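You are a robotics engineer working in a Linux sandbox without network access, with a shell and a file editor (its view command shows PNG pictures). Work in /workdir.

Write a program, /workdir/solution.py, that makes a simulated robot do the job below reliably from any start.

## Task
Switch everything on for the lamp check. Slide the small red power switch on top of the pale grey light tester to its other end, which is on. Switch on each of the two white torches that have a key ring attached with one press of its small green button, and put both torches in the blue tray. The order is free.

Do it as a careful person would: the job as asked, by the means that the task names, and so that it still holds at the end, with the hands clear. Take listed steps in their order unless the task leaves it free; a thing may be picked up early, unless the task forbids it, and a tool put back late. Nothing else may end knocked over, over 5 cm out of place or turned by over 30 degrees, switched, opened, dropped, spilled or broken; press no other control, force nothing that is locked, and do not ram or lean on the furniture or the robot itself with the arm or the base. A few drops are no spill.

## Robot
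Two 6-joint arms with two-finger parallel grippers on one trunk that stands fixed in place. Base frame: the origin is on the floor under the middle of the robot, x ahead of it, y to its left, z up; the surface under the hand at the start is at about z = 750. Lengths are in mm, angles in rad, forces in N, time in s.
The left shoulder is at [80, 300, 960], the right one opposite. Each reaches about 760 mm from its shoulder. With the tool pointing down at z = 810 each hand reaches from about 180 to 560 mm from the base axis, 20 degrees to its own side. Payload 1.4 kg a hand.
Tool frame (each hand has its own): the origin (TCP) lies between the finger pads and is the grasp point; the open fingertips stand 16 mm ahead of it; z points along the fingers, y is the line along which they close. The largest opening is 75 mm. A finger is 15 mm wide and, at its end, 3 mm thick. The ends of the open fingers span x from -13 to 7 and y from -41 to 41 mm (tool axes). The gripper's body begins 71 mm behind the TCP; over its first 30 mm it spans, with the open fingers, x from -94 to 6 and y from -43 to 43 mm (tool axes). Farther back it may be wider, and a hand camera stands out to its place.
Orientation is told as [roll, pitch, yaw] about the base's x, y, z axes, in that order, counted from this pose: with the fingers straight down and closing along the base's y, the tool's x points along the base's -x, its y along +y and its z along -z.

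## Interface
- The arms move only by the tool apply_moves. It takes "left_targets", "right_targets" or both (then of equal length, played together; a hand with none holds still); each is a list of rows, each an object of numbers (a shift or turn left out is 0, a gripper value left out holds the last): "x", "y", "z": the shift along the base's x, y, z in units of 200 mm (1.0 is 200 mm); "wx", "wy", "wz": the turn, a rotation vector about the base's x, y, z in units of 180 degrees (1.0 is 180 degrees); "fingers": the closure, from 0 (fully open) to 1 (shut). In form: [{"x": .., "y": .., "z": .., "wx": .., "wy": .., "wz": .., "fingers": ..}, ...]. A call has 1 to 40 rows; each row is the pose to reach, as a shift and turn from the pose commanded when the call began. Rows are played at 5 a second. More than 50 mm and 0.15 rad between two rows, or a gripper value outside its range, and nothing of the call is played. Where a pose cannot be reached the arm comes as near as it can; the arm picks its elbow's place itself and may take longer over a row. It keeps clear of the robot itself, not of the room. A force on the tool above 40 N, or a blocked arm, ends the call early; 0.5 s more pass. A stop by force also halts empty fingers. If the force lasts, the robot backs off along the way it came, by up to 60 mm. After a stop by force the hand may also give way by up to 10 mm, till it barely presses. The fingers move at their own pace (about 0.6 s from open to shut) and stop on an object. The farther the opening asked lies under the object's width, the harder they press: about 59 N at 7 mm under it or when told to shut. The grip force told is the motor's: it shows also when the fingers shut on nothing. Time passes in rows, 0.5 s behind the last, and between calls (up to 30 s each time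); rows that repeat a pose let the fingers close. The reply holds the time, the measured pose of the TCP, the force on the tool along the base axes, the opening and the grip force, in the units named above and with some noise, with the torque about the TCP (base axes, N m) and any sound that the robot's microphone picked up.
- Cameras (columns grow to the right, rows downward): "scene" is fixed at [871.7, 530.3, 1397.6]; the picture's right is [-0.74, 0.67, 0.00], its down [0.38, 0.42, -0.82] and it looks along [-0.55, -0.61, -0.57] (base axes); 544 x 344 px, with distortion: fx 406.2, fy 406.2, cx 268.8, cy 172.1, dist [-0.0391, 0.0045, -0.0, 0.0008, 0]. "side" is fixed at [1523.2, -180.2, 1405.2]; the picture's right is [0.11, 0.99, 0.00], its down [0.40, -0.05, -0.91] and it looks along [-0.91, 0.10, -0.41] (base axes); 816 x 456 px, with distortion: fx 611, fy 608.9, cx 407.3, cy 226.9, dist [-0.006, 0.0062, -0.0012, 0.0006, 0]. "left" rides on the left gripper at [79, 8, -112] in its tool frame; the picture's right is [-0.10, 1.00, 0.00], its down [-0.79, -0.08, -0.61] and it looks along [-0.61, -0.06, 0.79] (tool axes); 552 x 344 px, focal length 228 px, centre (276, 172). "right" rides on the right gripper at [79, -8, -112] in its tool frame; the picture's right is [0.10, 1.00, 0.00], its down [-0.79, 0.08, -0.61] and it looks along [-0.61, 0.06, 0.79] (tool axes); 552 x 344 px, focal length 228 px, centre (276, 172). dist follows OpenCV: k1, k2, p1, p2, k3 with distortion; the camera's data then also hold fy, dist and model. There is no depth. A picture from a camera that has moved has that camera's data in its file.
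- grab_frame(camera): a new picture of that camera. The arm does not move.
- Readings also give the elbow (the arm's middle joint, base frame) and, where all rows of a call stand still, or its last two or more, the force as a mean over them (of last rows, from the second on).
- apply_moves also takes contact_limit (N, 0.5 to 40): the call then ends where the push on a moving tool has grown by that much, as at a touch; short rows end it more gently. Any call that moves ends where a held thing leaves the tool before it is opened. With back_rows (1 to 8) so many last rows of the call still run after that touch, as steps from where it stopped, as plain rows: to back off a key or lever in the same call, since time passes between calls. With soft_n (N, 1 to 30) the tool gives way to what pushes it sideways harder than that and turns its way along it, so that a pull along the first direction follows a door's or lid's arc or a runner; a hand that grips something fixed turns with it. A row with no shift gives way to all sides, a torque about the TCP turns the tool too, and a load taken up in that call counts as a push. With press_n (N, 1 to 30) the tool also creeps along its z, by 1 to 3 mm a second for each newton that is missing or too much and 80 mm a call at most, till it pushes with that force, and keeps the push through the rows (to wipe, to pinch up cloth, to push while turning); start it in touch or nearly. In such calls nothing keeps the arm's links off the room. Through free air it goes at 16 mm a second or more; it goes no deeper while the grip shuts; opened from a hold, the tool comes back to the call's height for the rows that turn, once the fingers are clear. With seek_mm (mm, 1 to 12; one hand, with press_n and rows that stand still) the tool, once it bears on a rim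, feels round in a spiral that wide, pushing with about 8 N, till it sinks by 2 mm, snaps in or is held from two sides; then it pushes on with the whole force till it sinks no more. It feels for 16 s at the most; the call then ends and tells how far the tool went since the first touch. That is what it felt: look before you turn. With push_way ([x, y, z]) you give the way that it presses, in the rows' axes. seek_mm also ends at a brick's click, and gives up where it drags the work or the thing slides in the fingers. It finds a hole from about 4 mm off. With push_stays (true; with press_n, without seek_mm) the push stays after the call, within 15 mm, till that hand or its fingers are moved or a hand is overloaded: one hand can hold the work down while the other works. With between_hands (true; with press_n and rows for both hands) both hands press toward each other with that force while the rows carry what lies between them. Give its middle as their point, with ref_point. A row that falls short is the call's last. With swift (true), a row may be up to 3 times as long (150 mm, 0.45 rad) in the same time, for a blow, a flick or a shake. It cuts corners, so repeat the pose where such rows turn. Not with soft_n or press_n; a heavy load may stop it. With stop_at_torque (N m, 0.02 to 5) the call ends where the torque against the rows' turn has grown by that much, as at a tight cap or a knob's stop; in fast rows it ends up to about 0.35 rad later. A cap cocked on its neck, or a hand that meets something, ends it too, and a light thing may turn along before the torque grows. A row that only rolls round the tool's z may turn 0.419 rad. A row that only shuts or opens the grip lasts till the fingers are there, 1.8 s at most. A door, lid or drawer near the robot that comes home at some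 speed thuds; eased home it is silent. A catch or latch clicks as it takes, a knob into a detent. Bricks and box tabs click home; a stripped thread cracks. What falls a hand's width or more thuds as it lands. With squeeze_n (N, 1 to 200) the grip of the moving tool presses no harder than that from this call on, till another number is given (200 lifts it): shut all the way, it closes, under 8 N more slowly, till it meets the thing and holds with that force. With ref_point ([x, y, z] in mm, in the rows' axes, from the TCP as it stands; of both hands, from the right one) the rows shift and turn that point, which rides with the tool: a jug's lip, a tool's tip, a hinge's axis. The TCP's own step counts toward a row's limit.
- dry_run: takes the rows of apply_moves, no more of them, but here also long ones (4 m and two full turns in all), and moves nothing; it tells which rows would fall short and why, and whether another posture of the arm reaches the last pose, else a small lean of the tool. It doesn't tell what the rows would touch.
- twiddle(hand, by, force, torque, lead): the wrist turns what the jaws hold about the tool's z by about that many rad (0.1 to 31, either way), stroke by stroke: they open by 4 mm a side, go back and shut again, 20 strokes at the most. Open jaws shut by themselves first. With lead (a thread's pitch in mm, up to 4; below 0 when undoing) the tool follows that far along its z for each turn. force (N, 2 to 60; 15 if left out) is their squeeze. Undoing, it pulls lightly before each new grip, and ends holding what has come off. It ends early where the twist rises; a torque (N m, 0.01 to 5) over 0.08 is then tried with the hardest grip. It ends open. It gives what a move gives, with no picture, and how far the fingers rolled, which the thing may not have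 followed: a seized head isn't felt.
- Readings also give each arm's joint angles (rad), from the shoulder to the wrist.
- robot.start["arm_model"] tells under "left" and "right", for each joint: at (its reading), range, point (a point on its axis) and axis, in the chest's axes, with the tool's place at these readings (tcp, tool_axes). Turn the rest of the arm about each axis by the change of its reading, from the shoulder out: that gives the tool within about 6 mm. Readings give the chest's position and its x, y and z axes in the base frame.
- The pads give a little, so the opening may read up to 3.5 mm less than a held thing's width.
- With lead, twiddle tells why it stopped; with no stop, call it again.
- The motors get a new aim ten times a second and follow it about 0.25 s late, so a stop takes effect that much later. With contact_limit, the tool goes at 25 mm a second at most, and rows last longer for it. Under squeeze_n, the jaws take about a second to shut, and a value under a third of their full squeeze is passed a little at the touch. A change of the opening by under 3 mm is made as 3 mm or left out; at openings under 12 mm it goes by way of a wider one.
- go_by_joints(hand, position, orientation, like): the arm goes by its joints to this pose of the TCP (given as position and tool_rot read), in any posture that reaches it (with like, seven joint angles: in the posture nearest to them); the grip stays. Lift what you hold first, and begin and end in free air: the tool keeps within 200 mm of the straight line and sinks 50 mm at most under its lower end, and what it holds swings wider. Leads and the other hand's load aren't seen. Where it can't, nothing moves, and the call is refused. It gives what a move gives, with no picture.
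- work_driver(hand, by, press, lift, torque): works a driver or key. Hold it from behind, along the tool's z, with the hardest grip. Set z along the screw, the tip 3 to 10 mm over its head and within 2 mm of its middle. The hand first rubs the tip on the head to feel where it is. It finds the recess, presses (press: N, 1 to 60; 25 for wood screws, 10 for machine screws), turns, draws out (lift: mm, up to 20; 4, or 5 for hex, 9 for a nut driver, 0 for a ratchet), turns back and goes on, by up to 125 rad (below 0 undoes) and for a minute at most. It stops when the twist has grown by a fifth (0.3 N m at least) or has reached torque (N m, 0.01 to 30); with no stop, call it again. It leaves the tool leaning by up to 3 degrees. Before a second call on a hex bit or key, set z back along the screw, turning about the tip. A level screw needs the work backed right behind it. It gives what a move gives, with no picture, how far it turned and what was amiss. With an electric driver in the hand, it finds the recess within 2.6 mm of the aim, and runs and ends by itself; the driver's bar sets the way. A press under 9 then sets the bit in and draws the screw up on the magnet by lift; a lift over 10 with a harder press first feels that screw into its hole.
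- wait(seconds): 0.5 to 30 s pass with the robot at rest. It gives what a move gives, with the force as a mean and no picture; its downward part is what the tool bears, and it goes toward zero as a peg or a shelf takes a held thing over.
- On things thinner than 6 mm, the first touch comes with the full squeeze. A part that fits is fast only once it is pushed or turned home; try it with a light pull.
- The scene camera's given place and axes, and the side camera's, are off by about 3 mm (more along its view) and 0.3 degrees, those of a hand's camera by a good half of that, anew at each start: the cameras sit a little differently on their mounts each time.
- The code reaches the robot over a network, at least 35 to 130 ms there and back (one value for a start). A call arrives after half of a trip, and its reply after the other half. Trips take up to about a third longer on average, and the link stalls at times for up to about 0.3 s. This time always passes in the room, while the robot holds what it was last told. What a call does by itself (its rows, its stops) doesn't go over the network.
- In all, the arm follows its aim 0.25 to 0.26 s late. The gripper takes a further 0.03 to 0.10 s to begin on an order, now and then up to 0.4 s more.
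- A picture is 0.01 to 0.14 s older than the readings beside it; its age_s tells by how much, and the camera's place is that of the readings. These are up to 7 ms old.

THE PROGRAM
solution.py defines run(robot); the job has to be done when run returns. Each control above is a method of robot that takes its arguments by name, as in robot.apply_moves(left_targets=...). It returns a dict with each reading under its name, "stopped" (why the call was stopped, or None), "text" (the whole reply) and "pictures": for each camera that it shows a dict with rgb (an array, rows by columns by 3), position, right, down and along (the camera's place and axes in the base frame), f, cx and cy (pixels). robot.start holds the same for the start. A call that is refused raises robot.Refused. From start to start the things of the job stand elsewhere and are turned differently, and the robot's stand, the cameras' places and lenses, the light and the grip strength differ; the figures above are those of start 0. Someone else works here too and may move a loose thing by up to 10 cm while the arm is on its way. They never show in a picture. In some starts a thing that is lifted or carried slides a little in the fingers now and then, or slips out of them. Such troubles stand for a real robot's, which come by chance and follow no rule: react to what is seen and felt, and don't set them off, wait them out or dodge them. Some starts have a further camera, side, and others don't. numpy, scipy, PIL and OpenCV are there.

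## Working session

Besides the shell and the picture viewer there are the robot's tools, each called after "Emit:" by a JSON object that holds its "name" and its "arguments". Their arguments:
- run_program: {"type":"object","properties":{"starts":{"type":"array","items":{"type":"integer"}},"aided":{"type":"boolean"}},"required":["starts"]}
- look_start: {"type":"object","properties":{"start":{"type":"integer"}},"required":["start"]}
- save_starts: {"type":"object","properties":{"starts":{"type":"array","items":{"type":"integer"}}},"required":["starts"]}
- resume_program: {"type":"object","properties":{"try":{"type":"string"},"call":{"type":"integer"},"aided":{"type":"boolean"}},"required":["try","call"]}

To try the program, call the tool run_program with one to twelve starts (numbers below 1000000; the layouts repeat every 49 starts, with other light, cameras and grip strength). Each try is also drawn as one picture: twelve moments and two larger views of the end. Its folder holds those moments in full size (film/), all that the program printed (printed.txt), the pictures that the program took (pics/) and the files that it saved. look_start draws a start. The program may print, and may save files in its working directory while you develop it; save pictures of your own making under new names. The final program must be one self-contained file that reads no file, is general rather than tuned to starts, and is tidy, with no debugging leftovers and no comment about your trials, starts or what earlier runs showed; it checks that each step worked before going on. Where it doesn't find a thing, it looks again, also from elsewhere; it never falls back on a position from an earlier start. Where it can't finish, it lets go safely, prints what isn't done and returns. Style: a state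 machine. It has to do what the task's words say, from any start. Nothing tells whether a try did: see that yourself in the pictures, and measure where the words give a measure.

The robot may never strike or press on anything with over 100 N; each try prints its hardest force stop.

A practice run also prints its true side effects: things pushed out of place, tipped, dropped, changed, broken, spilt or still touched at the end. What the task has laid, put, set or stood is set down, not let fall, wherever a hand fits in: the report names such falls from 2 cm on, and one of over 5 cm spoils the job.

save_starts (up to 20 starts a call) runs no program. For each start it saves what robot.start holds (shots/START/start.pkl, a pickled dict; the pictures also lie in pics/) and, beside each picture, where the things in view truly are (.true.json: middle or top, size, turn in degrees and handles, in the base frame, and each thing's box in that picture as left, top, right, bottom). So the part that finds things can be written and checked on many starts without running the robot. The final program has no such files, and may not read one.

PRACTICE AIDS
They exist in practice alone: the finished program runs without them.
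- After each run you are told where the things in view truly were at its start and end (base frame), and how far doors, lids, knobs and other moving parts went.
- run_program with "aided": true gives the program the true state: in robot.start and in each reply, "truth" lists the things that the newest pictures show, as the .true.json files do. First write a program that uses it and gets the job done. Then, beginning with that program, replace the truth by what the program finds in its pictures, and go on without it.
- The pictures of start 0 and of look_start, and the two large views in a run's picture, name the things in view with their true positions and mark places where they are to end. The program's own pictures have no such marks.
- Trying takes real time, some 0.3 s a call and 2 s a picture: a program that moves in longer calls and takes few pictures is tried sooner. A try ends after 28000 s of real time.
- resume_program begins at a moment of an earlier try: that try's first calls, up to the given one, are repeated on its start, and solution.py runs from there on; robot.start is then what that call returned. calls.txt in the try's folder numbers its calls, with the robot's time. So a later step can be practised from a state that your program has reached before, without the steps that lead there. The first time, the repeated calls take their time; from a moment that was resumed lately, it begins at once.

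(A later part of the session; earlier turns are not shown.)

```bash
cd /workdir && cat src/40_things.py src/50_terrain.py
```

```text
# ---------------------------------------------------------------- the things and how they look

def paleness(view):
    light = view.rgb.min(2).astype(np.float32)
    uv = view.project(WORK_AREA)
    bench = sample(light, uv)[view.shows(uv)]
    dark = np.clip(np.percentile(bench, 20), 40, 75) if len(bench) else 55
    return np.clip((np.sqrt(light / dark) - 1.05) / 0.85, 0, 1) * np.clip(1.3 - 1.6 * blueness(view), 0, 1)


def blueness(view):
    r, g, b = np.moveaxis(view.rgb.astype(np.float32), -1, 0)
    return np.clip((b - (r + g) / 2 - 20) / 55, 0, 1)


def redness(view):
    r, g, b = np.moveaxis(view.rgb.astype(np.float32), -1, 0)
    return np.clip((r - np.maximum(g, b) - 10) / 100, 0, 1)


def silhouette(rings_uv, shape):
    mask = np.zeros(shape, np.uint8)
    for pair in zip(rings_uv, rings_uv[1:]):
        cv2.fillConvexPoly(mask, cv2.convexHull((np.vstack(pair) * 16).astype(np.int32)), 1, shift=4)
    return mask


def rectangle(x0, x1, half_width, z, corner=1.0):
    """Eighty points round a level rectangle with rounded corners."""
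    points = []
    corners = [(x1 - corner, half_width - corner), (x0 + corner, half_width - corner),
               (x0 + corner, corner - half_width), (x1 - corner, corner - half_width)]
    for i, (a, b) in enumerate(zip(corners, corners[1:] + corners[:1])):
        angles = (i + np.r_[0.33, 0.67, np.ones(18)]) * math.pi / 2
        middles = np.vstack([a, a, np.linspace(a, b, 18)])
        points.append(np.c_[middles, np.full(20, z)] + corner * heading(angles))
    return np.vstack(points)


class Shape:
    """A solid given by a row of cross-sections, and the colour in which it stands out."""

    def __init__(self, rings, colour, coarse=np.s_[:, ::2]):
        self.rings, self.colour = np.array(rings), colour
        self.coarse = self.rings[coarse]
        self.radius = norm(self.rings[..., :2]).max()
        self.middle = (self.rings[..., 2].min() + self.rings[..., 2].max()) / 2

    def search(self, view, near, radius):
        """Poses near a point at which the silhouette matches the picture, best first."""
        step, half = self.radius / 22, 44
        n = half + math.ceil(radius / step)
        middle = near + self.middle * UP
        grid = plane_grid(near[0] - n * step, near[1] - n * step, 2 * n + 1, 2 * n + 1, step, middle[2])
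        uv = view.project(grid)
        image = np.where(view.shows(uv), sample(view.feature(self.colour), uv), 0.4).astype(np.float32)
        ray = middle - view.c
        found = []
        for yaw in np.radians(np.arange(0, 360, 10)):
            rays = Thing(self, near, yaw).place(self.coarse) - view.c
            flat = rays * (ray[2] / np.minimum(rays[..., 2:], -1)) - ray
            inside = silhouette(flat[..., 1::-1] / step + half, (2 * half + 1,) * 2) > 0
            rim = grow(inside, 4) & ~inside
            template = inside / max(inside.sum(), 1) - rim / max(rim.sum(), 1)
            _, best, _, (j, i) = cv2.minMaxLoc(cv2.matchTemplate(image, template.astype(np.float32), cv2.TM_CCORR))
            found.append((best, Thing(self, grid[i + half, j + half] - self.middle * UP, yaw)))
        return [thing for score, thing in sorted(found, key=lambda item: -item[0]) if score > 0.15]

    def match(self, view, near, radius):
        """The best fitting pose near a point, and the best one facing the other way."""
        found = self.search(view, near, radius)
        reverse = [t for t in found if abs(wrap(t.yaw - found[0].yaw)) > 2 and norm(t.p - found[0].p) < 20]
        widest = 0.18 * self.radius / view.pixel_size(near)
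        searches = [pixels for pixels in (24, 14) if pixels < 1.4 * widest] + [7, 4, 2]
        return sorted((t.track([view], searches) for t in found[:1] + reverse[:1]), key=lambda t: -t.fit)


class Thing:
    """A shape at a place on a level surface; `fit` is the share of its outline last confirmed."""

    def __init__(self, shape, p, yaw, fit=0.0):
        self.shape, self.p, self.yaw, self.fit = shape, np.array(p, float), yaw, fit

    def place(self, points):
        return np.asarray(points, float) @ rot_z(self.yaw).T + self.p

    def local(self, points):
        return (points - self.p) @ rot_z(self.yaw)

    def shifted(self, d):
        return Thing(self.shape, self.p + [d[0], d[1], 0], self.yaw + d[2] / self.shape.radius)

    def outline(self, view):
        """The shape's points that lie on its outline in this view, and the outline's normals."""
        uv = view.project(self.place(self.shape.rings))
        # For the points far outside the picture, their ring's most central one stands in.
        out = norm(uv - view.centre)
        uv = np.where((out > 600)[..., None], uv[np.arange(len(uv)), out.argmin(1)][:, None], uv)
        scale = min(4.0, 700 / np.ptp(uv, axis=(0, 1)).max())
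        fine = scale * (uv - uv.min((0, 1))) + 12
        mask = silhouette(fine, (int(fine[..., 1].max()) + 12, int(fine[..., 0].max()) + 12))
        u, v = np.moveaxis(fine.round().astype(int), -1, 0)
        on = (cv2.distanceTransform(mask, cv2.DIST_L2, 5)[v, u] < 1.5) & (out <= 600)
        dv, du = np.gradient(blur(mask, 5))
        normals = -np.stack([du[v, u], dv[v, u]], -1)[on]
        return self.shape.rings[on], normals / (norm(normals)[:, None] + 1e-9)

    def edges(self, view, search):
        """Outline points with an edge near them, their normals, the edges, and how many were sought."""
        if view.shows(view.project(self.place(self.shape.coarse))).mean() < 0.25:
            return np.zeros((0, 3)), np.zeros((0, 2)), np.zeros((0, 2)), 0
        points, normals = self.outline(view)
        uv = view.project(self.place(points))
        t = np.arange(-search - 0.75, search + 0.76, 0.25)
        profile = sample(view.feature(self.shape.colour), uv[:, None] + normals[:, None] * t[:, None])
        drop = profile[:, :-6] - profile[:, 6:]
        k = drop.argmax(1)
        edges = uv + normals * t[3:-3][k][:, None]
        visible = view.shows(uv, 3)
        found = visible & view.shows(edges) & (drop.max(1) > 0.06) & (k > 0) & (k < drop.shape[1] - 1)
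        return points[found], normals[found], edges[found], max(visible.sum(), 0.6 * len(points))

    def track(self, views, searches=(7, 4, 2)):
        """The pose nearby at which the outline fits the pictures."""
        thing = self
        for search in searches:
            seen = [(view, *thing.edges(view, search)) for view in views]
            if sum(len(item[1]) for item in seen) < 15:
                return Thing(self.shape, self.p, self.yaw)

            def misses(d):
                return np.concatenate([dot(view.project(thing.shifted(d).place(points)) - edges, normals)
                                       for view, points, normals, edges, _ in seen])

            best = least_squares(lambda d: np.r_[misses(d), 0.05 * d], np.zeros(3),
                                 loss="cauchy", f_scale=search / 4).x
            share = (np.abs(misses(best)) < 1.2).sum() / sum(item[4] for item in seen)
            thing = thing.shifted(best)
        thing.fit = share
        return thing

    def contrast(self, view):
        """How well the silhouette stands out in a view, and how much that view counts."""
        uv = view.project(self.place(self.shape.coarse))
        if view.shows(uv).mean() < 0.3:
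            return 0.0, 0.0
        inside = silhouette(uv, view.hidden.shape) > 0
        rim = grow(inside, max(2, round(math.sqrt(inside.sum()) / 8))) & ~inside & ~view.hidden
        image = view.feature(self.shape.colour)
        inside &= ~view.hidden
        if not inside.any() or not rim.any():
            return 0.0, 0.0
        return image[inside].mean() - image[rim].mean(), view.shows(uv).mean() ** 2 / view.pixel_size(self.p)


def torch_shape(side):
    """A torch lying flat, head at +x, with its button on the right (side 1) or on the left (-1)."""
    sections = np.array([  # x, left, right, half height, thickest at
        [-31.5, 3.2, -1.2, 3.7, 0.8], [-30, 8.5, -7.1, 5.5, 0.7], [-27, 12.4, -10.9, 8.1, 0.6],
        [-23, 15.1, -13.7, 10.4, 0.7], [-18, 16.3, -15.5, 12.7, 2.2], [-12, 16.4, -16.4, 14.2, 3.3],
        [-6, 16.4, -16.3, 14.4, 3.4], [0, 16.0, -15.4, 13.4, 3.3], [4, 15.4, -14.1, 11.1, 3.1],
        [8, 13.0, -12.7, 8.3, 3.1], [11, 12.7, -8.8, 10.7, 2.6], [14, 13.7, -9.8, 11.6, 2.4],
        [18, 14.7, -10.7, 12.5, 2.3], [24, 15.0, -11.0, 13.0, 2.3], [31.5, 15.2, -11.2, 13.2, 2.3]])
    xs, t = np.linspace(-31.5, 31.5, 43), np.linspace(0, 2 * math.pi, 48, endpoint=False)
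    left, right, half, thickest = [np.interp(xs, sections[:, 0], column)[:, None] for column in sections.T[1:]]
    y = thickest + np.where(np.cos(t) > 0, left - thickest, thickest - right) * np.cos(t)
    rings = np.stack([xs[:, None] + 0 * y, y, half * np.sin(t)], -1) @ euler("YX", rad(-2.5), rad(-10)).T
    return Shape(rings * [1, side, 1] + TORCH_AXIS * UP, paleness, np.s_[::3, ::3])


WORK_AREA = plane_grid(300, -360, 36, 72, 10, BENCH_Z)
TORCH_AXIS = 12.2
TORCH = {side: torch_shape(side) for side in (1, -1)}
HOUSING_TOP = 62.0
TESTER = Shape([rectangle(-115, 115, 45, 0), rectangle(-115, 115, 45, 8),
                rectangle(39, 113.5, 44, 8), rectangle(39, 113.5, 44, 35), rectangle(39, 113.5, 44, HOUSING_TOP)], paleness)
SLIDER = Shape([rectangle(-4, 4, 5.5, z)[::2] for z in (1.3, 4.8, 8.3)], redness)
SLIDER_OFF, SLIDER_TRAVEL = np.array([57.0, -29.0, HOUSING_TOP]), 10.0
TRAY_FLOOR = np.array([86.0, 66.0, 4.0])
TRAY = Shape([rectangle(-89, 89, 69, 0, 8), rectangle(-95, 95, 75, 37, 10), rectangle(-98, 98, 78, 40, 12)], blueness)


def ring_evidence(torch, view):
    """How clearly a picture shows a key ring lying at the torch's tail (0 to 1)."""
    x, y = combinations(np.arange(-64, -24, 1.25), np.arange(-32, 32, 1.25))
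    centres = np.stack([x, y, np.full_like(x, 1.5)], -1)[np.hypot(x + 31, y) < 32][:, None]
    ways = heading(np.linspace(0, 2 * math.pi, 24, endpoint=False))
    blue = blur(np.sqrt(view.rgb[..., 2].astype(np.float32)), 0.5)
    inner, wire, outer = [view.project(torch.place(centres + r * ways)) for r in (6.5, 11, 15.5)]
    ridge = sample(blue, wire) - np.maximum(sample(blue, inner), sample(blue, outer))
    body = grow(silhouette(view.project(torch.place(torch.shape.coarse)), blue.shape), 1).astype(np.float32)
    seen = view.shows(wire) & (sample(body, wire) + sample(body, outer) < 0.5)
    return ((np.clip(ridge, -1, 1) * seen).sum(1) / np.maximum(seen.sum(1), 17)).max()


def slot_evidence(torch, view):
    """Above 0 if the dark slot, and with it the button, is on the torch's right."""
    light = view.rgb[..., 1].astype(np.float32)
    right, left = [sample(light, view.project(torch.place(plane_grid(-16, y, 13, 5, 1, 24)))).mean() for y in (-8, 4)]
    return (left - right) / (left + right)


def find(shape, views, most):
    """Poses at which the views together show the shape, each with a `score`, best first."""
    step = shape.radius / 8
    grid = plane_grid(150, -620, round(660 / step), round(1240 / step), step, BENCH_Z + shape.middle)
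    total, weight = 0.0, 1e-6
    for view in views:
        uv = view.project(grid)
        share = view.shows(uv) / view.pixel_size(grid)
        total, weight = total + share * sample(view.feature(shape.colour), uv), weight + share
    blobs = blur(total / weight, 2.5) - blur(total / weight, 7)
    reach = np.minimum(*[norm((grid - shoulder(hand))[..., :2]) for hand in SIDE])
    peaks = (blobs == cv2.dilate(blobs, np.ones((7, 7)))) & (blobs > 0.08) & (reach < 750)
    found = []
    for seed in grid[peaks][np.argsort(-blobs[peaks])][:most]:
        around = seed + 0.8 * shape.radius * heading(np.arange(12) * math.pi / 6)
        ranked = sorted(views, key=lambda v: -v.shows(v.project(around)).mean() ** 3 / v.pixel_size(seed))
        for view in ranked[:3]:
            for thing in shape.match(view, seed - shape.middle * UP, 0.6 * shape.radius):
                contrasts, weights = np.array([thing.contrast(v) for v in views]).T
                thing.score = thing.fit * (contrasts @ weights) / (weights.sum() + 1e-9)
                found.append(thing)
    return sorted(found, key=lambda thing: -thing.score)


def relocate(thing, view, radius=0):
    """The thing's pose in a new picture, sought within a radius if it has moved; None if it is not there.

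    A picture taken at a flat angle, or with the thing partly hidden, can only confirm a pose.
    """
    ray = thing.p + thing.shape.middle * UP - view.c
    shown = view.shows(view.project(thing.place(thing.shape.coarse))).mean()
    if not radius and (-ray[2] < 0.55 * norm(ray) or shown < 0.7):
        return thing if shown < 0.5 or thing.contrast(view)[0] > 0.08 else None
    pose = thing.track([view])
    if radius and (pose.fit < 0.7 or pose.contrast(view)[0] < 0.4):
        pose = max([pose] + thing.shape.match(view, thing.p, radius), key=lambda t: t.fit * t.contrast(view)[0])
    return pose if pose.fit > 0.45 and pose.contrast(view)[0] > 0.2 else None


def find_slider(tester, view):
    """The red slider on a tester and how far it is from its off end, or None."""
    found = SLIDER.search(view, tester.place(SLIDER_OFF + [SLIDER_TRAVEL / 2, 0, 0]), 16)
    slider = found and Thing(SLIDER, found[0].p, tester.yaw).track([view], (3, 2))
    if not slider or slider.contrast(view)[0] < 0.25:
        return None
    slider.yaw, slider.travel = tester.yaw, (tester.local(slider.p) - SLIDER_OFF)[0]
    return slider


def find_tester(views):
    for tester in find(TESTER, views, 4)[:6]:
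        tester = tester.track(views, (9, 6, 4, 2))
        if tester.fit > 0.35 and any(find_slider(tester, view) for view in views):
            return tester
    return None


def find_tray(views):
    found = find(TRAY, views, 4)
    return found[0].track(views, (4, 2)) if found and found[0].score > 0.48 else None


def in_tray(torch, tray):
    return tray is not None and (np.abs(tray.local(torch.p)[:2]) < TRAY_FLOOR[:2] - 5).all()


def find_torches(views, tray, known):
    """Up to two torches with a key ring. One in the tray, or near where one was known, may hide its ring."""
    torches = []
    for torch in find(TORCH[1], views, 24):
        if len(torches) == 2 or torch.score < 0.28:
            break
        if any(norm(torch.p - other.p) < 28 for other in torches):
            continue
        ring = max([ring_evidence(torch, view) for view in views if view.pixel_size(torch.p) < 2.4], default=0)
        expected = any(norm(torch.p - other.pose.p) < 130 for other in known)
        print('      cand', torch.p.round(0), round(math.degrees(wrap(torch.yaw))), round(torch.score, 2), round(ring, 2), expected) #DEV
        if in_tray(torch, tray):
            torch.p[2] += TRAY_FLOOR[2]
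            torches.append(torch)
        elif (ring > 0.45 and torch.score + ring > 1.05) or (expected and torch.score > 0.5):
            torches.append(torch)
    return torches


# ---------------------------------------------------------------- what stands in the way

def gripper_points(opening):
    """Points all over the fingers, and a little under the gripper's body and its camera, in the tool frame."""
    front = polyline(np.vstack([FINGER_INNER, [[-55, 1.5, -40], [-97, 2, -58]]]), 6)
    back = polyline(np.vstack([FINGER_OUTER, [[9, 24, -55]]]), 6)
    thickness = np.interp(-front[:, 2], [-15, -8, 9, 38, 55], [3, 5.5, 8, 16, 24])
    edges = np.vstack([front, front + np.outer(thickness, [0, 1, 0]), back, back * [1, 0, 1]])
    half = max(opening / 2 + 24, 45)
    plate = combinations(np.linspace(-97, 8, 10), np.linspace(-half, half, 10), [-55.0])
    camera = combinations([20, 35, 50, 65, 78, 91, 104], [-22, -11, 0, 11, 22], [-100.0])
    return np.vstack([finger(edges, 1, opening), finger(edges, -1, opening),
                      np.stack(plate, -1), np.stack(camera, -1)])


class Terrain:
    """The height of the bench and of what stands on it, as a map."""

    STEP = 3.0
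    GRID = plane_grid(60, -660, 270, 440, STEP, BENCH_Z)

    def __init__(self, heights):
        self.heights = np.array(heights, np.float32)
        self.widened = {}

    def cells(self, points):
        index = (np.asarray(points)[..., :2] - self.GRID[0, 0, :2]) / self.STEP
        return np.clip(index.round().astype(np.int32), 0, np.array(self.heights.shape, np.int32) - 1)

    def set_level(self, points, height=None):
        """Puts the area that the points span at this height; by default a little over the highest of them."""
        height = points[..., 2].max() + 5 if height is None else height
        cells = np.ascontiguousarray(self.cells(points).reshape(-1, 2)[:, ::-1])
        cv2.fillConvexPoly(self.heights, cv2.convexHull(cells), float(height))

    def at(self, values, points):
        return values[tuple(np.moveaxis(self.cells(points), -1, 0))]

    def clearance(self, p, R, points, margin):
        """For tool poses, the least height of the points over anything within margin of them."""
        if margin not in self.widened:
            size = 2 * round(margin / self.STEP) + 1
            self.widened[margin] = cv2.dilate(self.heights, cv2.getStructuringElement(cv2.MORPH_ELLIPSE, (size, size)))
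        placed = p[..., None, :] + points @ np.swapaxes(R, -1, -2)
        return (placed[..., 2] - self.at(self.widened[margin], placed)).min(-1)



class Scene:
    """What a survey found: the things of the job, the loose clutter and the bench's extent."""

    def __init__(self, views, bench, known=()):
        views = [view for view in views if view]
        self.tester, self.tray = find_tester(views), find_tray(views)
        self.torches = [Torch(pose) for pose in find_torches(views, self.tray, known)]
        self.inherit(known)
        grid = Terrain.GRID + 4 * UP
        least = np.full(grid.shape[:2], 2.0)
        for view in views:
            uv = view.project(grid)
            least = np.where(view.shows(uv), np.minimum(least, sample(view.feature(paleness), uv)), least)
        self.clutter = Terrain(np.where(grow((least > 0.35) & (least < 2), 1), BENCH_Z + 18, BENCH_Z))
        for torch in self.torches:
            self.clutter.set_level(torch.pose.place(rectangle(-34, 34, 18, 0)), BENCH_Z)
        for thing in filter(None, (self.tester, self.tray)):
            self.clutter.set_level(thing.place(thing.shape.rings * 1.03), BENCH_Z)
        ink = (bench.total / (bench.weight + 1e-6))[::2, ::2]
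        self.printed = blur(ink * ink, 5) > 0.04 ** 2

    def inherit(self, known):
        """Carries over what was known of each torch from the nearest one of an earlier survey."""
        pairs = sorted(((new, old) for new in self.torches for old in known),
                       key=lambda pair: norm(pair[0].pose.p - pair[1].pose.p))
        while pairs:
            new, old = pairs[0]
            new.lit, new.strokes = old.lit, old.strokes
            pairs = [pair for pair in pairs if pair[0] is not new and pair[1] is not old]

    def masked(self, view):
        """The view without the pixels that the tester's housing covers."""
        view = copy.copy(view)
        housing = self.tester.place(TESTER.rings[2:]) if self.tester else np.zeros((0, 0, 3))
        ahead = housing[(housing - view.c) @ view.R[:, 2] > 15]
        if len(ahead) > 2:
            view.hidden = view.hidden | grow(silhouette([view.project(ahead)] * 2, view.hidden.shape), 2)
        return view

    def move_tray(self, tray):
        """Takes in the tray's new pose, with the torches in it, and tells how far its rim has moved."""
        old, self.tray = self.tray, tray
        tray.yaw = old.yaw + wrap(2 * (tray.yaw - old.yaw)) / 2
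        for torch in self.torches:
            if in_tray(torch.pose, old):
                torch.pose = Thing(torch.pose.shape, tray.place(old.local(torch.pose.p)),
                                   torch.pose.yaw + tray.yaw - old.yaw)
        return norm(tray.place(TRAY.coarse) - old.place(TRAY.coarse)).max()

    def terrain(self, without=None, clutter=True):
        terrain = Terrain(self.clutter.heights if clutter else Terrain.GRID[..., 2])
        if self.tray:
            terrain.set_level(self.tray.place(TRAY.rings))
            x, y, z = TRAY_FLOOR
            terrain.set_level(self.tray.place(rectangle(2 - x, x - 2, y - 2, 0)), BENCH_Z + z)
        for torch in self.torches:
            if torch is not without:
                terrain.set_level(torch.pose.place(torch.pose.shape.coarse))
        if self.tester and without is not self.tester:
            terrain.set_level(self.tester.place(TESTER.rings[:2]), BENCH_Z + 18)
            terrain.set_level(self.tester.place(TESTER.rings[2:]))
            terrain.set_level(self.tester.place(SLIDER.rings + SLIDER_OFF))
        return terrain

    def stations(self, torch):
        """Spots (x, y, z, yaw) on the free bench where a torch may be laid, and the room round each."""
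        terrain = self.terrain(without=torch)
        free = self.printed & (terrain.heights <= BENCH_Z)
        room = Terrain.STEP * cv2.distanceTransform(free.astype(np.uint8), cv2.DIST_L2, 5)
        spots = np.stack(combinations(np.arange(250, 600, 25), np.arange(-300, 301, 25), [BENCH_Z], SPOT_YAWS), -1)
        room = terrain.at(room, spots)
        return spots[room > 42], room[room > 42]

    def slots(self):
        """Spots in the two halves of the tray, and how far each leaves the ring from the walls."""
        x, y, z, yaw = combinations([-46, -36, 36, 46], [-22, 0, 22], [TRAY_FLOOR[2]], SPOT_YAWS)
        middles = np.stack([x, y, z], -1)
        room = (TRAY_FLOOR - np.abs(middles - 50 * heading(yaw)))[:, :2].min(1)
        return np.c_[self.tray.place(middles), yaw + self.tray.yaw], room


class Torch:
    def __init__(self, pose):
        self.pose, self.side, self.lit, self.strokes = pose, 1, False, 0

    def turn_over(self):
        self.side = -self.side
        self.pose = Thing(TORCH[self.side], self.pose.p, self.pose.yaw)

    def spot(self):
        return np.r_[self.pose.p, self.pose.yaw]


SPOT_YAWS = np.radians(np.arange(0, 360, 15))
```

```bash
cd /workdir && cat src/70_plan.py dev/hooks.py dev/main.py mk.sh tools/res.sh tools/vw.py
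```

```text
# ---------------------------------------------------------------- choosing how to take and where to put

PAD, FINGERTIP = np.array([-4.0, 0.0, 7.0]), np.array([4.0, 0.0, 16.0])
LINE_OF_SIGHT = polyline([[79, 0, -112], [25, 0, -15]], 6)
NO_WAY = -9.0


class Holds:
    """Tool poses in a thing's frame, each with its opening and with a cost for being less sure."""

    def __init__(self, p, R, opening, cost):
        self.p, self.R = p, R
        self.opening, self.cost = np.broadcast_to(opening, p.shape[:-1]), np.broadcast_to(cost, p.shape[:-1])

    def __getitem__(self, index):
        return Holds(self.p[index], self.R[index], self.opening[index], self.cost[index])

    def at(self, spots):
        """The tool poses for things at these spots (x, y, z, yaw)."""
        Z = rot_z(spots[..., 3])
        return spots[..., :3] + turned(Z, self.p), Z @ self.R

    def on(self, thing):
        return self.at(np.r_[thing.p, thing.yaw])


def pinches(middle, opening, floor, pad=PAD, skews=(0,), rolls=(0, -10, 10, -18, 18, -25, 25)):
    """Holds across a thing's x axis with the fingers' `pad` at `middle` and their tips no lower than `floor`."""
    way, skew, pitch, roll = np.radians(combinations([0, 180], skews, [-15, 0, 10, 20, 27, 33, 38], rolls))
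    R = tool_axes(way + skew, pitch, roll)
    opening = opening + 16 * np.abs(skew) - 14 * np.abs(roll)
    p = middle - turned(R, pad)
    lowest = p[:, 2] + (R[:, 2] @ gripper_points(0).T).min(1) - opening / 2 * np.abs(R[:, 2, 1])
    p[:, 2] += np.maximum(floor * (1 - 1.8 * np.abs(roll)) - lowest, 0)
    return Holds(p, R, opening, 0.1 * np.abs(pitch - 0.1) + 0.5 * np.abs(roll) + 0.4 * np.abs(skew))


def grasps(side):
    """Holds on the torch's body. A skewed one turns the finger on the button's side away from the button."""
    return pinches([-12, 0, TORCH_AXIS], 50, 3.5, skews=-side * np.array([0, 15, 30]))


def presses(side):
    """Holds at which closing the fingers pushes the button in, with the torch's other flank as the backing."""
    pitch = np.radians([0, 8, 15])
    p = np.stack([8.7 - 11 * np.tan(pitch), np.full(3, 1.0 * side), np.full(3, 24.0)], -1)
    return Holds(p, tool_axes(rad(8) * side, pitch), 48.0, 0.3 * pitch)


PLAIN_GRASPS = pinches([-12, 0, TORCH_AXIS], 50, 3.5, rolls=[0])
# Fingertips that touched the housing would brake the switch.
SLIDER_GRASPS = pinches([0, 0, 0], 34, 5.2, FINGERTIP, rolls=(0, -10, 10))


class Planner:
    """Rates holds and spots for one thing by the joints' margin and the room round the hand."""

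    def __init__(self, scene, arms, failed, thing):
        self.scene, self.arms, self.failed = scene, arms, failed
        self.solid, self.cluttered = scene.terrain(thing, clutter=False), scene.terrain(thing)

    def rate(self, arm, holds, spots, load=np.zeros((0, 3)), bonus=0.0, most=200):
        """A score for each pairing of holds and spots; the room is worked out for the best ones only."""
        p, R = holds.at(spots)
        ease = arm.ease(p, R)
        score = np.where(ease > 0.01, ease - holds.cost + bonus, NO_WAY).ravel()
        order = np.argsort(-score)
        score[order[most:]] = NO_WAY
        openings = np.broadcast_to(holds.opening, ease.shape).ravel()
        best = order[:most][score[order[:most]] > NO_WAY]
        for opening in np.unique(openings[best]):
            some = best[openings[best] == opening]
            pose = p.reshape(-1, 3)[some], R.reshape(-1, 3, 3)[some], np.vstack([gripper_points(opening), load])
            score[some] -= 0.12 * (self.cluttered.clearance(*pose, 3) < -3)
            score[some] -= sum(0.08 * (self.solid.clearance(*pose, margin) < -3) for margin in (9, 15))
            score[some[self.solid.clearance(*pose, 3) < -3]] = NO_WAY
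        return score.reshape(ease.shape)

    def ranked(self, holds, spot):
        """The usable (score, arm, hold) at a spot, best first. A blocked view and a past failure count against one."""
        p, R = holds.at(spot)
        blind = self.solid.clearance(p, R, LINE_OF_SIGHT, 6) < 0
        options = []
        for arm in self.arms:
            scores = self.rate(arm, holds, spot)
            failures = sum((R * axes).sum((1, 2)) > 2.75 for hand, axes in self.failed if hand is arm)
            options += [(score, arm, holds[i]) for i, score in enumerate(scores - 0.4 * blind - 0.15 * failures)
                        if scores[i] > NO_WAY]
        return sorted(options, key=lambda option: -option[0])


class TorchPlanner(Planner):
    """Finds a torch's next step: a press, a move to the tray, or a move to a better spot on the bench."""

    def __init__(self, scene, arms, failed, torch):
        super().__init__(scene, arms, failed, torch)
        self.torch = torch
        self.slots, ring_room = scene.slots()
        self.slot_bonus = 0.6 + 0.004 * np.minimum(ring_room, 12)
        self.stations, room = scene.stations(torch)
        worth = np.max([self.onward(arm) for arm in arms], 0)
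        if not torch.lit:
            worth = np.minimum(worth, np.max([self.reach(arm, presses(torch.side)).max(1) for arm in arms], 0))
        way = norm(self.stations[:, :3] - torch.pose.p)
        self.station_bonus = np.where(worth > 0.02, 1.5 * worth, -1) + 0.005 * np.minimum(room, 90) - 0.0002 * way - 0.9

    def reach(self, arm, holds):
        return arm.ease(*holds.at(self.stations[:, None])) - holds.cost

    def onward(self, arm):
        """For each station, how easily this arm takes a torch from there to the tray."""
        into_tray = [self.rate(arm, PLAIN_GRASPS[i], self.slots, most=100).max() for i in range(len(PLAIN_GRASPS.p))]
        return np.minimum(self.reach(arm, PLAIN_GRASPS), np.where(np.array(into_tray) > NO_WAY, 0.3, NO_WAY)).max(1, initial=NO_WAY)

    def destination(self, arm, hold):
        """The best (score, spot) for the torch, held like this."""
        load = (self.torch.pose.shape.coarse[::2, ::2].reshape(-1, 3) - hold.p) @ hold.R
        choices = [(self.stations, self.station_bonus)] + ([(self.slots, self.slot_bonus)] if self.torch.lit else [])
        spots, bonus = (np.concatenate(parts) for parts in zip(*choices))
        scores = self.rate(arm, hold, spots, load, bonus, most=120)
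        return (scores.max(), spots[scores.argmax()]) if len(spots) else (NO_WAY, None)

    def press(self):
        options = [] if self.torch.lit or in_tray(self.torch.pose, self.scene.tray) else \
            self.ranked(presses(self.torch.side), self.torch.spot())
        return options[0][1:] if options and options[0][0] > -0.05 else None

    def grasp(self):
        options = self.ranked(grasps(self.torch.side), self.torch.spot())
        options = [option for arm in self.arms for option in [o for o in options if o[1] is arm][:14]]
        totals = [score + self.destination(arm, hold)[0] for score, arm, hold in options]
        return options[np.argmax(totals)][1:] if options and max(totals) > NO_WAY / 2 else None



import os
_n=int(os.getcwd().split('start')[-1]) if 'start' in os.getcwd() else 0
_mode=(_n//10000-90) if _n>=900000 else -1
_done=[]
_play=Arm.play; _move=Job.move_load; _choose=Job.choose; _appr=Job.approach; _slide=Job.slide
def play(self,aims,opening=None,**o):
    f=getattr(self,'dropat',None)
    if f is None: return _play(self,aims,opening,**o)
    self.dropat=None
    _play(self,aims[:max(1,int(f*(len(aims)-2)))])
    print('   DROP at',self.pose()[0].round())
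    _play(self,[self.aim]*2,42.0); _play(self,[self.aim]*6,0.0)
    raise Trouble('injected drop')
def move_load(self,p,R,over=None):
    want={0:(True,0.35),1:(True,0.65),2:(True,1.0),3:(False,0.6),4:(True,0.5)}.get(_mode)
    if want and not _done and want[0]==(over is not None):
        _done.append(1); self.arm.dropat=want[1]
    return _move(self,p,R,over)
def choose(self):
    if _mode==5 and not _done:
        _done.append(1); s=self.scene
        s.tester.p+=[-50,60,0]; s.tester.yaw+=0.2
    elif _mode==5 and len(_done)==1 and self.switched:
        _done.append(1)
        for t in self.scene.torches: t.pose.p+=[-45,-30,0]; t.pose.yaw+=0.3
    elif _mode==5 and len(_done)==2 and any(t.lit for t in self.scene.torches):
        _done.append(1); self.scene.tray.p+=[-40,-70,0]; self.scene.tray.yaw+=0.2
    return _choose(self)
Arm.play=play; Job.move_load=move_load; Job.choose=choose

import os,pickle,sys,traceback
np.set_printoptions(suppress=True,linewidth=170,legacy='1.25')
class Logged:
    def __init__(s,r): s.r=r; s.start=r.start; s.Refused=r.Refused; s.log=[('start',{},r.start)]; s.notes=[]
    def note(s,n,vs): s.notes.append((n,len(s.log)-1,[{k:x for k,x in v.__dict__.items() if k!='features'} for v in vs]))
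    def __getattr__(s,n):
        def f(**k):
            o=getattr(s.r,n)(**k); s.log.append((n,k,o))
            x=[l for l in o.get('text','').split('\n') if not l.startswith(('time','left_','right_','chest','taken','left joints allow','right joints allow'))]
            if x: print('   >>',len(s.log)-1,n,x)
            return o
        return f
_look=Arm.look
def look(self):
    v=_look(self); self.robot.note(self.hand,[v]); self.robot.notes[-1][2][0].update(opening=self.opening(),tool=self.pose(),mount=self.mount.c); return v
Arm.look=look
def run(robot):
    r=Logged(robot); so=sys.stdout; sys.stdout=open('dbg.txt','w')
    print(os.getcwd())
    try:
        Job(r).run()
    except Exception:
        traceback.print_exc(file=sys.stdout); traceback.print_exc(file=so,limit=-2)
    finally:
        sys.stdout.close(); sys.stdout=so
        pickle.dump(r.notes,open('notes.pkl','wb'))
        pickle.dump([(n,k,{a:b for a,b in o.items() if a!='pictures'}) for n,k,o in r.log],open('log.pkl','wb'))
        print(*[l.strip()[:150] for l in open('dbg.txt') if l.startswith(('Trouble','Not done','Done'))],sep='\n')
#!/bin/sh
# dev build: sources with their #DEV lines, plus logging
cat /workdir/src/*.py /workdir/dev/main.py > /workdir/solution.py && python -c "exec(open('/workdir/solution.py').read())"
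#!/bin/sh
# condensed logs of a batch
for d in /workdir/runs/$1_start*; do echo "== $d"; grep -E "$2" $d/dbg.txt | cut -c1-170; done
import pickle,sys,glob
sys.path.insert(0,'/workdir/tools')
for f in sorted(glob.glob('/workdir/src/*.py')): exec(compile(open(f).read(),f,'exec'))
from mont import *
np.set_printoptions(suppress=True,linewidth=170)
def views(run):
    out={}
    for k,d in pickle.load(open(f'/workdir/runs/{run}/views.pkl','rb')).items():
        if isinstance(d,dict):
            v=View.__new__(View); v.__dict__.update(d); v.features={}; out[k]=v
        else: out[k]=d
    return out
def notes(run):
    out=[]
    for n,i,vs in pickle.load(open(f'/workdir/runs/{run}/notes.pkl','rb')):
        L=[]
        for d in vs:
            v=View.__new__(View); v.__dict__.update(d); v.features={}; L.append(v)
        out.append((n,i,L))
    return out
def crop(v,P,half=25,z=8,draw=()):
    u=v.project(P).round().astype(int); x0,y0=u[0]-half,u[1]-half
    im=cv2.warpAffine(v.rgb,np.array([[z,0,-x0*z+(z-1)/2],[0,z,-y0*z+(z-1)/2]],float),(2*half*z,2*half*z),flags=cv2.INTER_CUBIC)
    for pts,col in draw:
        for q in v.project(np.asarray(pts).reshape(-1,3)):
            cv2.circle(im,(int((q[0]-x0)*z+(z-1)/2),int((q[1]-y0)*z+(z-1)/2)),1,col,-1)
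    return im
```

```bash
cd /workdir && ls runs | tail -20; cat runs/024_start930026/dbg.txt | cut -c1-200 | head -120
```

```text
024_start900034
024_start910031
024_start910041
024_start920031
024_start930026
024_start940027
024_start940033
024_start950013
025_start20
025_start21
025_start940027
025_start940033
026_start15
026_start9
026_start940027
027_start20
027_start27
027_start9
027_start940027
027_start950013
/workdir/runs/024_start930026
chart scene 2 (array([-7.9,  4.2, -0.8]), array([-0.06,  0.16, -0.27]))
chart side 2 (array([-2.7,  0.7,  0.7]), array([0.13, 0.12, 0.17]))
      cand [605. 153. 750.] 114 0.72 0.98 False
      cand [458. 137. 750.] 94 0.69 1.0 False
[0] survey
      cand [458. 137. 750.] 94 0.7 1.0 True
      cand [606. 153. 750.] 114 0.61 1.0 True
    [(array([539.4, 300.7, 750. ]), -1.1), (array([ 559.3, -133.8,  750. ]), -30.0), (array([458.4, 136.7, 750. ]), 94.4), (array([605.7, 153.2, 750. ]), 113.5)] [False, False]
[32] choose
[32] slide
   tester [538.6 300.  750. ] -0.0 0.97 (array([596.7, 271.5, 812. ]), 1.1, 1.0) True 16
   tester [538.5 300.2 750. ] -0.2 0.91 (array([596.6, 271.5, 812. ]), 1.2, 1.0) True 21
   tester [538.1 300.6 750. ] -0.5 0.78 (array([596.6, 271.5, 812. ]), 1.8, 1.0) True 28
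   miss [-0.7 -1.5  1.6] [-0.   0.   0.2]
   tester [537.8 300.2 750. ] -0.1 0.81 (array([596.7, 271.5, 812. ]), 1.9, 1.0) True 32
   miss [ 0.3 -1.   0.7] [ 0.1 -0.  -0.5]
   bear [ -0.  -0. -17.] [-2.5 -0.2 -6.1] [0.  0.6 0. ] lead [-60.   4. -67.] [3.1, -1.0, 16.3] 10.9
   bear [  5.  -0. -17.] [ 1.3  0.5 -5.2] [ 0.1 -0.   0.1] lead [-27.   3. -59.] [-0.8, -0.6, 14.9] 10.9
   gone 3.8 2.7
   bear [  5.  -0. -17.] [ 0.9  0.6 -5.2] [ 0.  -0.2  0.1] lead [-27.   3. -60.] [-7.0, 0.7, 13.7] 10.9
   gone 7.2 6.1
   bear [  5.  -0. -17.] [ 0.6  0.8 -5.1] [ 0.1 -0.3  0.2] lead [-27.   2. -61.] [-6.8, 0.9, 13.1] 10.9
   gone 10.3 9.2
   bear [  5.  -0. -17.] [-0.2  0.7 -5.2] [ 0.1 -0.1  0.1] lead [-26.   2. -61.] [-8.4, 0.4, 14.6] 10.9
   gone 12.6 11.5
   bear [ 4.  -0.  -8.5] [-0.8 -0.1 -2.4] [0.1 0.3 0.2] lead [ -1.   2. -27.] [2.4, -0.4, 8.4] 10.9
   bear [ 2.5 -0.   0. ] [-0.9  0.7 -0.1] [0.  0.3 0.2] lead [18. -1.  9.] [-9.9, 0.4, -1.3] 10.9
   tester [538.6 300.1 750. ] -0.1 0.89 (array([606.7, 271.6, 812. ]), 11.2, 1.0) True 46
[86] choose
   plan pick left [180.   0.  10.] ease 0.3
   sight [458.2 136.8 750. ] 94.2 fit 1.0 contrast 0.81 ring 0.92 slot 0.29 glow 1.14 True 48
[92] pick
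   sight [458.2 136.8 750. ] 94.2 fit 1.0 contrast 0.78 ring 0.9 slot 0.25 glow 1.2 True 52
   sight [458.2 136.8 750. ] 94.1 fit 0.99 contrast 0.7 ring 0.96 slot 0.22 glow 1.36 True 59
   miss [0.1 0.4 0.2] [0.1 0.1 0. ]
   gripped 31.0 18.2
   gauge [0.1 0.1 0. ] 0.2 0.99 True 61
[107] carry
   to [400. 100. 750.] 60 0.28
   DROP at [421.  96. 781.]
   >> 64 apply_moves ['stopped in row 2 (left hand): the held thing left the tool; the commanded pose is now the measured one']
Trouble: the left arm was stopped: stopped in row 2 (left hand): the held thing left the tool; the commanded pose is now the measured one
[114] recover
[119] survey
      cand [424.  98. 750.] 78 0.74 0.96 True
      cand [606. 153. 750.] 114 0.64 0.96 True
    [(array([539.5, 301.3, 750. ]), -1.6), (array([ 559.2, -133.9,  750. ]), -30.0), (array([423.8,  98.3, 750. ]), 78.4), (array([605.7, 153.1, 750. ]), 113.9)] [False, False]
[144] choose
   plan pick right [-0.  0. 20.] ease 0.3
   sight [423.2  97.8 750. ] 77.9 fit 0.97 contrast 0.8 ring 0.81 slot 0.29 glow 1.07 True 84
[156] pick
   sight [423.2  97.8 750. ] 78.0 fit 0.94 contrast 0.66 ring 0.82 slot 0.35 glow 1.05 True 88
   sight [423.2  97.8 750. ] 78.0 fit 0.94 contrast 0.41 ring 0.58 slot 0.35 glow 1.0 True 95
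   miss [-1.8  0.6 -2. ] [-0.6 -0.   0.3]
   sight [423.2  97.8 750. ] 78.0 fit 0.94 contrast 0.4 ring 0.71 slot 0.38 glow 0.99 True 102
   miss [-0.6 -0.4 -1.9] [-0.3 -0.4  0.1]
   gripped 31.0 18.0
   gauge [0. 0. 0.] 0.0 0.94 True 104
[180] carry
   to [425.  50. 750.] 0 0.28
   gauge [0. 0. 0.] 0.0 0.0 True 107
[187] set_down
   lowered [-2.8  2.3  2.2] 31.0
   sight [426.3  49.3 750. ] -0.2 fit 0.92 contrast 0.58 ring 0.2 slot 0.36 glow 1.17 True 119
[202] choose
   plan press left [ 8.  0. -0.] ease 0.3
   sight [424.8  49.1 750. ] -0.1 fit 0.9 contrast 0.79 ring 0.1 slot 0.49 glow 1.21 True 123
[213] press
   sight [424.8  49.2 750. ] -0.0 fit 0.98 contrast 0.8 ring 0.08 slot 0.5 glow 1.37 True 127
   sight [424.9  49.2 750. ] -0.1 fit 0.99 contrast 0.69 ring 0.08 slot 0.43 glow 1.53 True 134
   miss [-1.3  0.2 -1.1] [ 0.1  0.2 -0. ]
   >> 135 apply_moves ['heard: click']
   pressed 29.1 6.4
   sight [422.8  51.2 750. ] -5.3 fit 0.89 contrast 0.7 ring 0.03 slot 0.41 glow 3.07 True 137
[234] choose
   plan pick right [-0.  0. 10.] ease 0.3
   sight [423.7  51.  750. ] -5.1 fit 0.96 contrast 0.73 ring 0.09 slot 0.39 glow 1.16 True 142
[244] pick
   sight [423.8  51.1 750. ] -5.3 fit 0.93 contrast 0.64 ring 0.11 slot 0.42 glow 3.2 True 146
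   sight [424.2  51.1 750. ] -5.2 fit 0.82 contrast 0.46 ring 0.08 slot 0.34 glow 1.19 True 153
   miss [-3.3  0.7 -1.8] [-0.3  0.2  0.1]
   gripped 31.0 18.5
   gauge [0.2 1.  0. ] -0.6 0.92 True 155
[260] carry
   to [ 528.  -115.8  754. ] 60 0.95
   tray (array([ 559. , -134.2,  750. ]), -30.1, 0.83, array([0.88, 0.63])) [ 507. -124.  850.] True 157
   gauge [0.3 0.3 0. ] 0.5 0.88 True 159
[270] set_down
   lowered [ 1.2 -0.4  0.4] 31.0
   sight [ 525.1 -117.4  754. ] 59.5 fit 0.87 contrast 0.74 ring 0.02 slot 0.12 glow 2.74 True 171
[285] choose
   plan pick left [180.  18.  27.] ease 0.3
   sight [605.5 153.2 750. ] 114.0 fit 0.98 contrast 0.65 ring 0.86 slot 0.24 glow 0.99 True 175
[294] pick
   sight [605.4 153.3 750. ] 114.0 fit 0.97 contrast 0.55 ring 0.94 slot 0.22 glow 1.01 True 179
   sight [605.4 153.3 750. ] 114.0 fit 0.97 contrast 0.47 ring 0.76 slot 0.19 glow 1.14 True 186
   miss [0.5 0.3 0.1] [ 0.2 -0.  -0.2]
   gripped 30.9 19.8
   gauge [0. 0. 0.] 0.0 0.97 True 192
[314] carry
   to [400.  50. 750.] 135 0.24
   gauge [0. 0. 0.] 0.0 0.0 True 195
[321] set_down
   lowered [ 0.2  0.2 -0.3] 30.9
   sight [401.6  51.7 750. ] 136.8 fit 0.98 contrast 0.47 ring 0.74 slot 0.34 glow 0.92 True 204
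[333] choose
   plan press right [ 8.  0. -0.] ease 0.29
   sight [401.3  52.  750. ] 136.4 fit 1.0 contrast 0.85 ring 1.0 slot 0.28 glow 1.17 True 209
[346] press
   sight [401.3  51.9 750. ] 136.5 fit 0.99 contrast 0.86 ring 1.0 slot 0.24 glow 1.18 True 214
   sight [401.2  51.9 750. ] 136.3 fit 0.95 contrast 0.76 ring 0.98 slot 0.29 glow 1.42 True 221
   miss [ 0.6  8.1 -8.1] [-0.7  0.5  0.3]
   sight [401.3  51.8 750. ] 136.5 fit 0.9 contrast 0.76 ring 1.0 slot 0.26 glow 1.47 True 228
   miss [-0.2  4.9 -8.2] [-0.7  0.   0. ]
   sight [401.4  51.9 750. ] 136.4 fit 0.95 contrast 0.79 ring 0.99 slot 0.26 glow 1.43 True 235
   miss [ 0.8  2.  -4.5] [-0.3 -0.1  0.2]
   sight [401.3  51.9 750. ] 136.4 fit 0.98 contrast 0.78 ring 1.0 slot 0.25 glow 1.47 True 242
   miss [ 0.5  2.7 -6.1] [-0.3 -0.3  0. ]
   sight [401.3  51.9 750. ] 136.4 fit 0.97 contrast 0.77 ring 0.96 slot 0.27 glow 1.47 True 249
```

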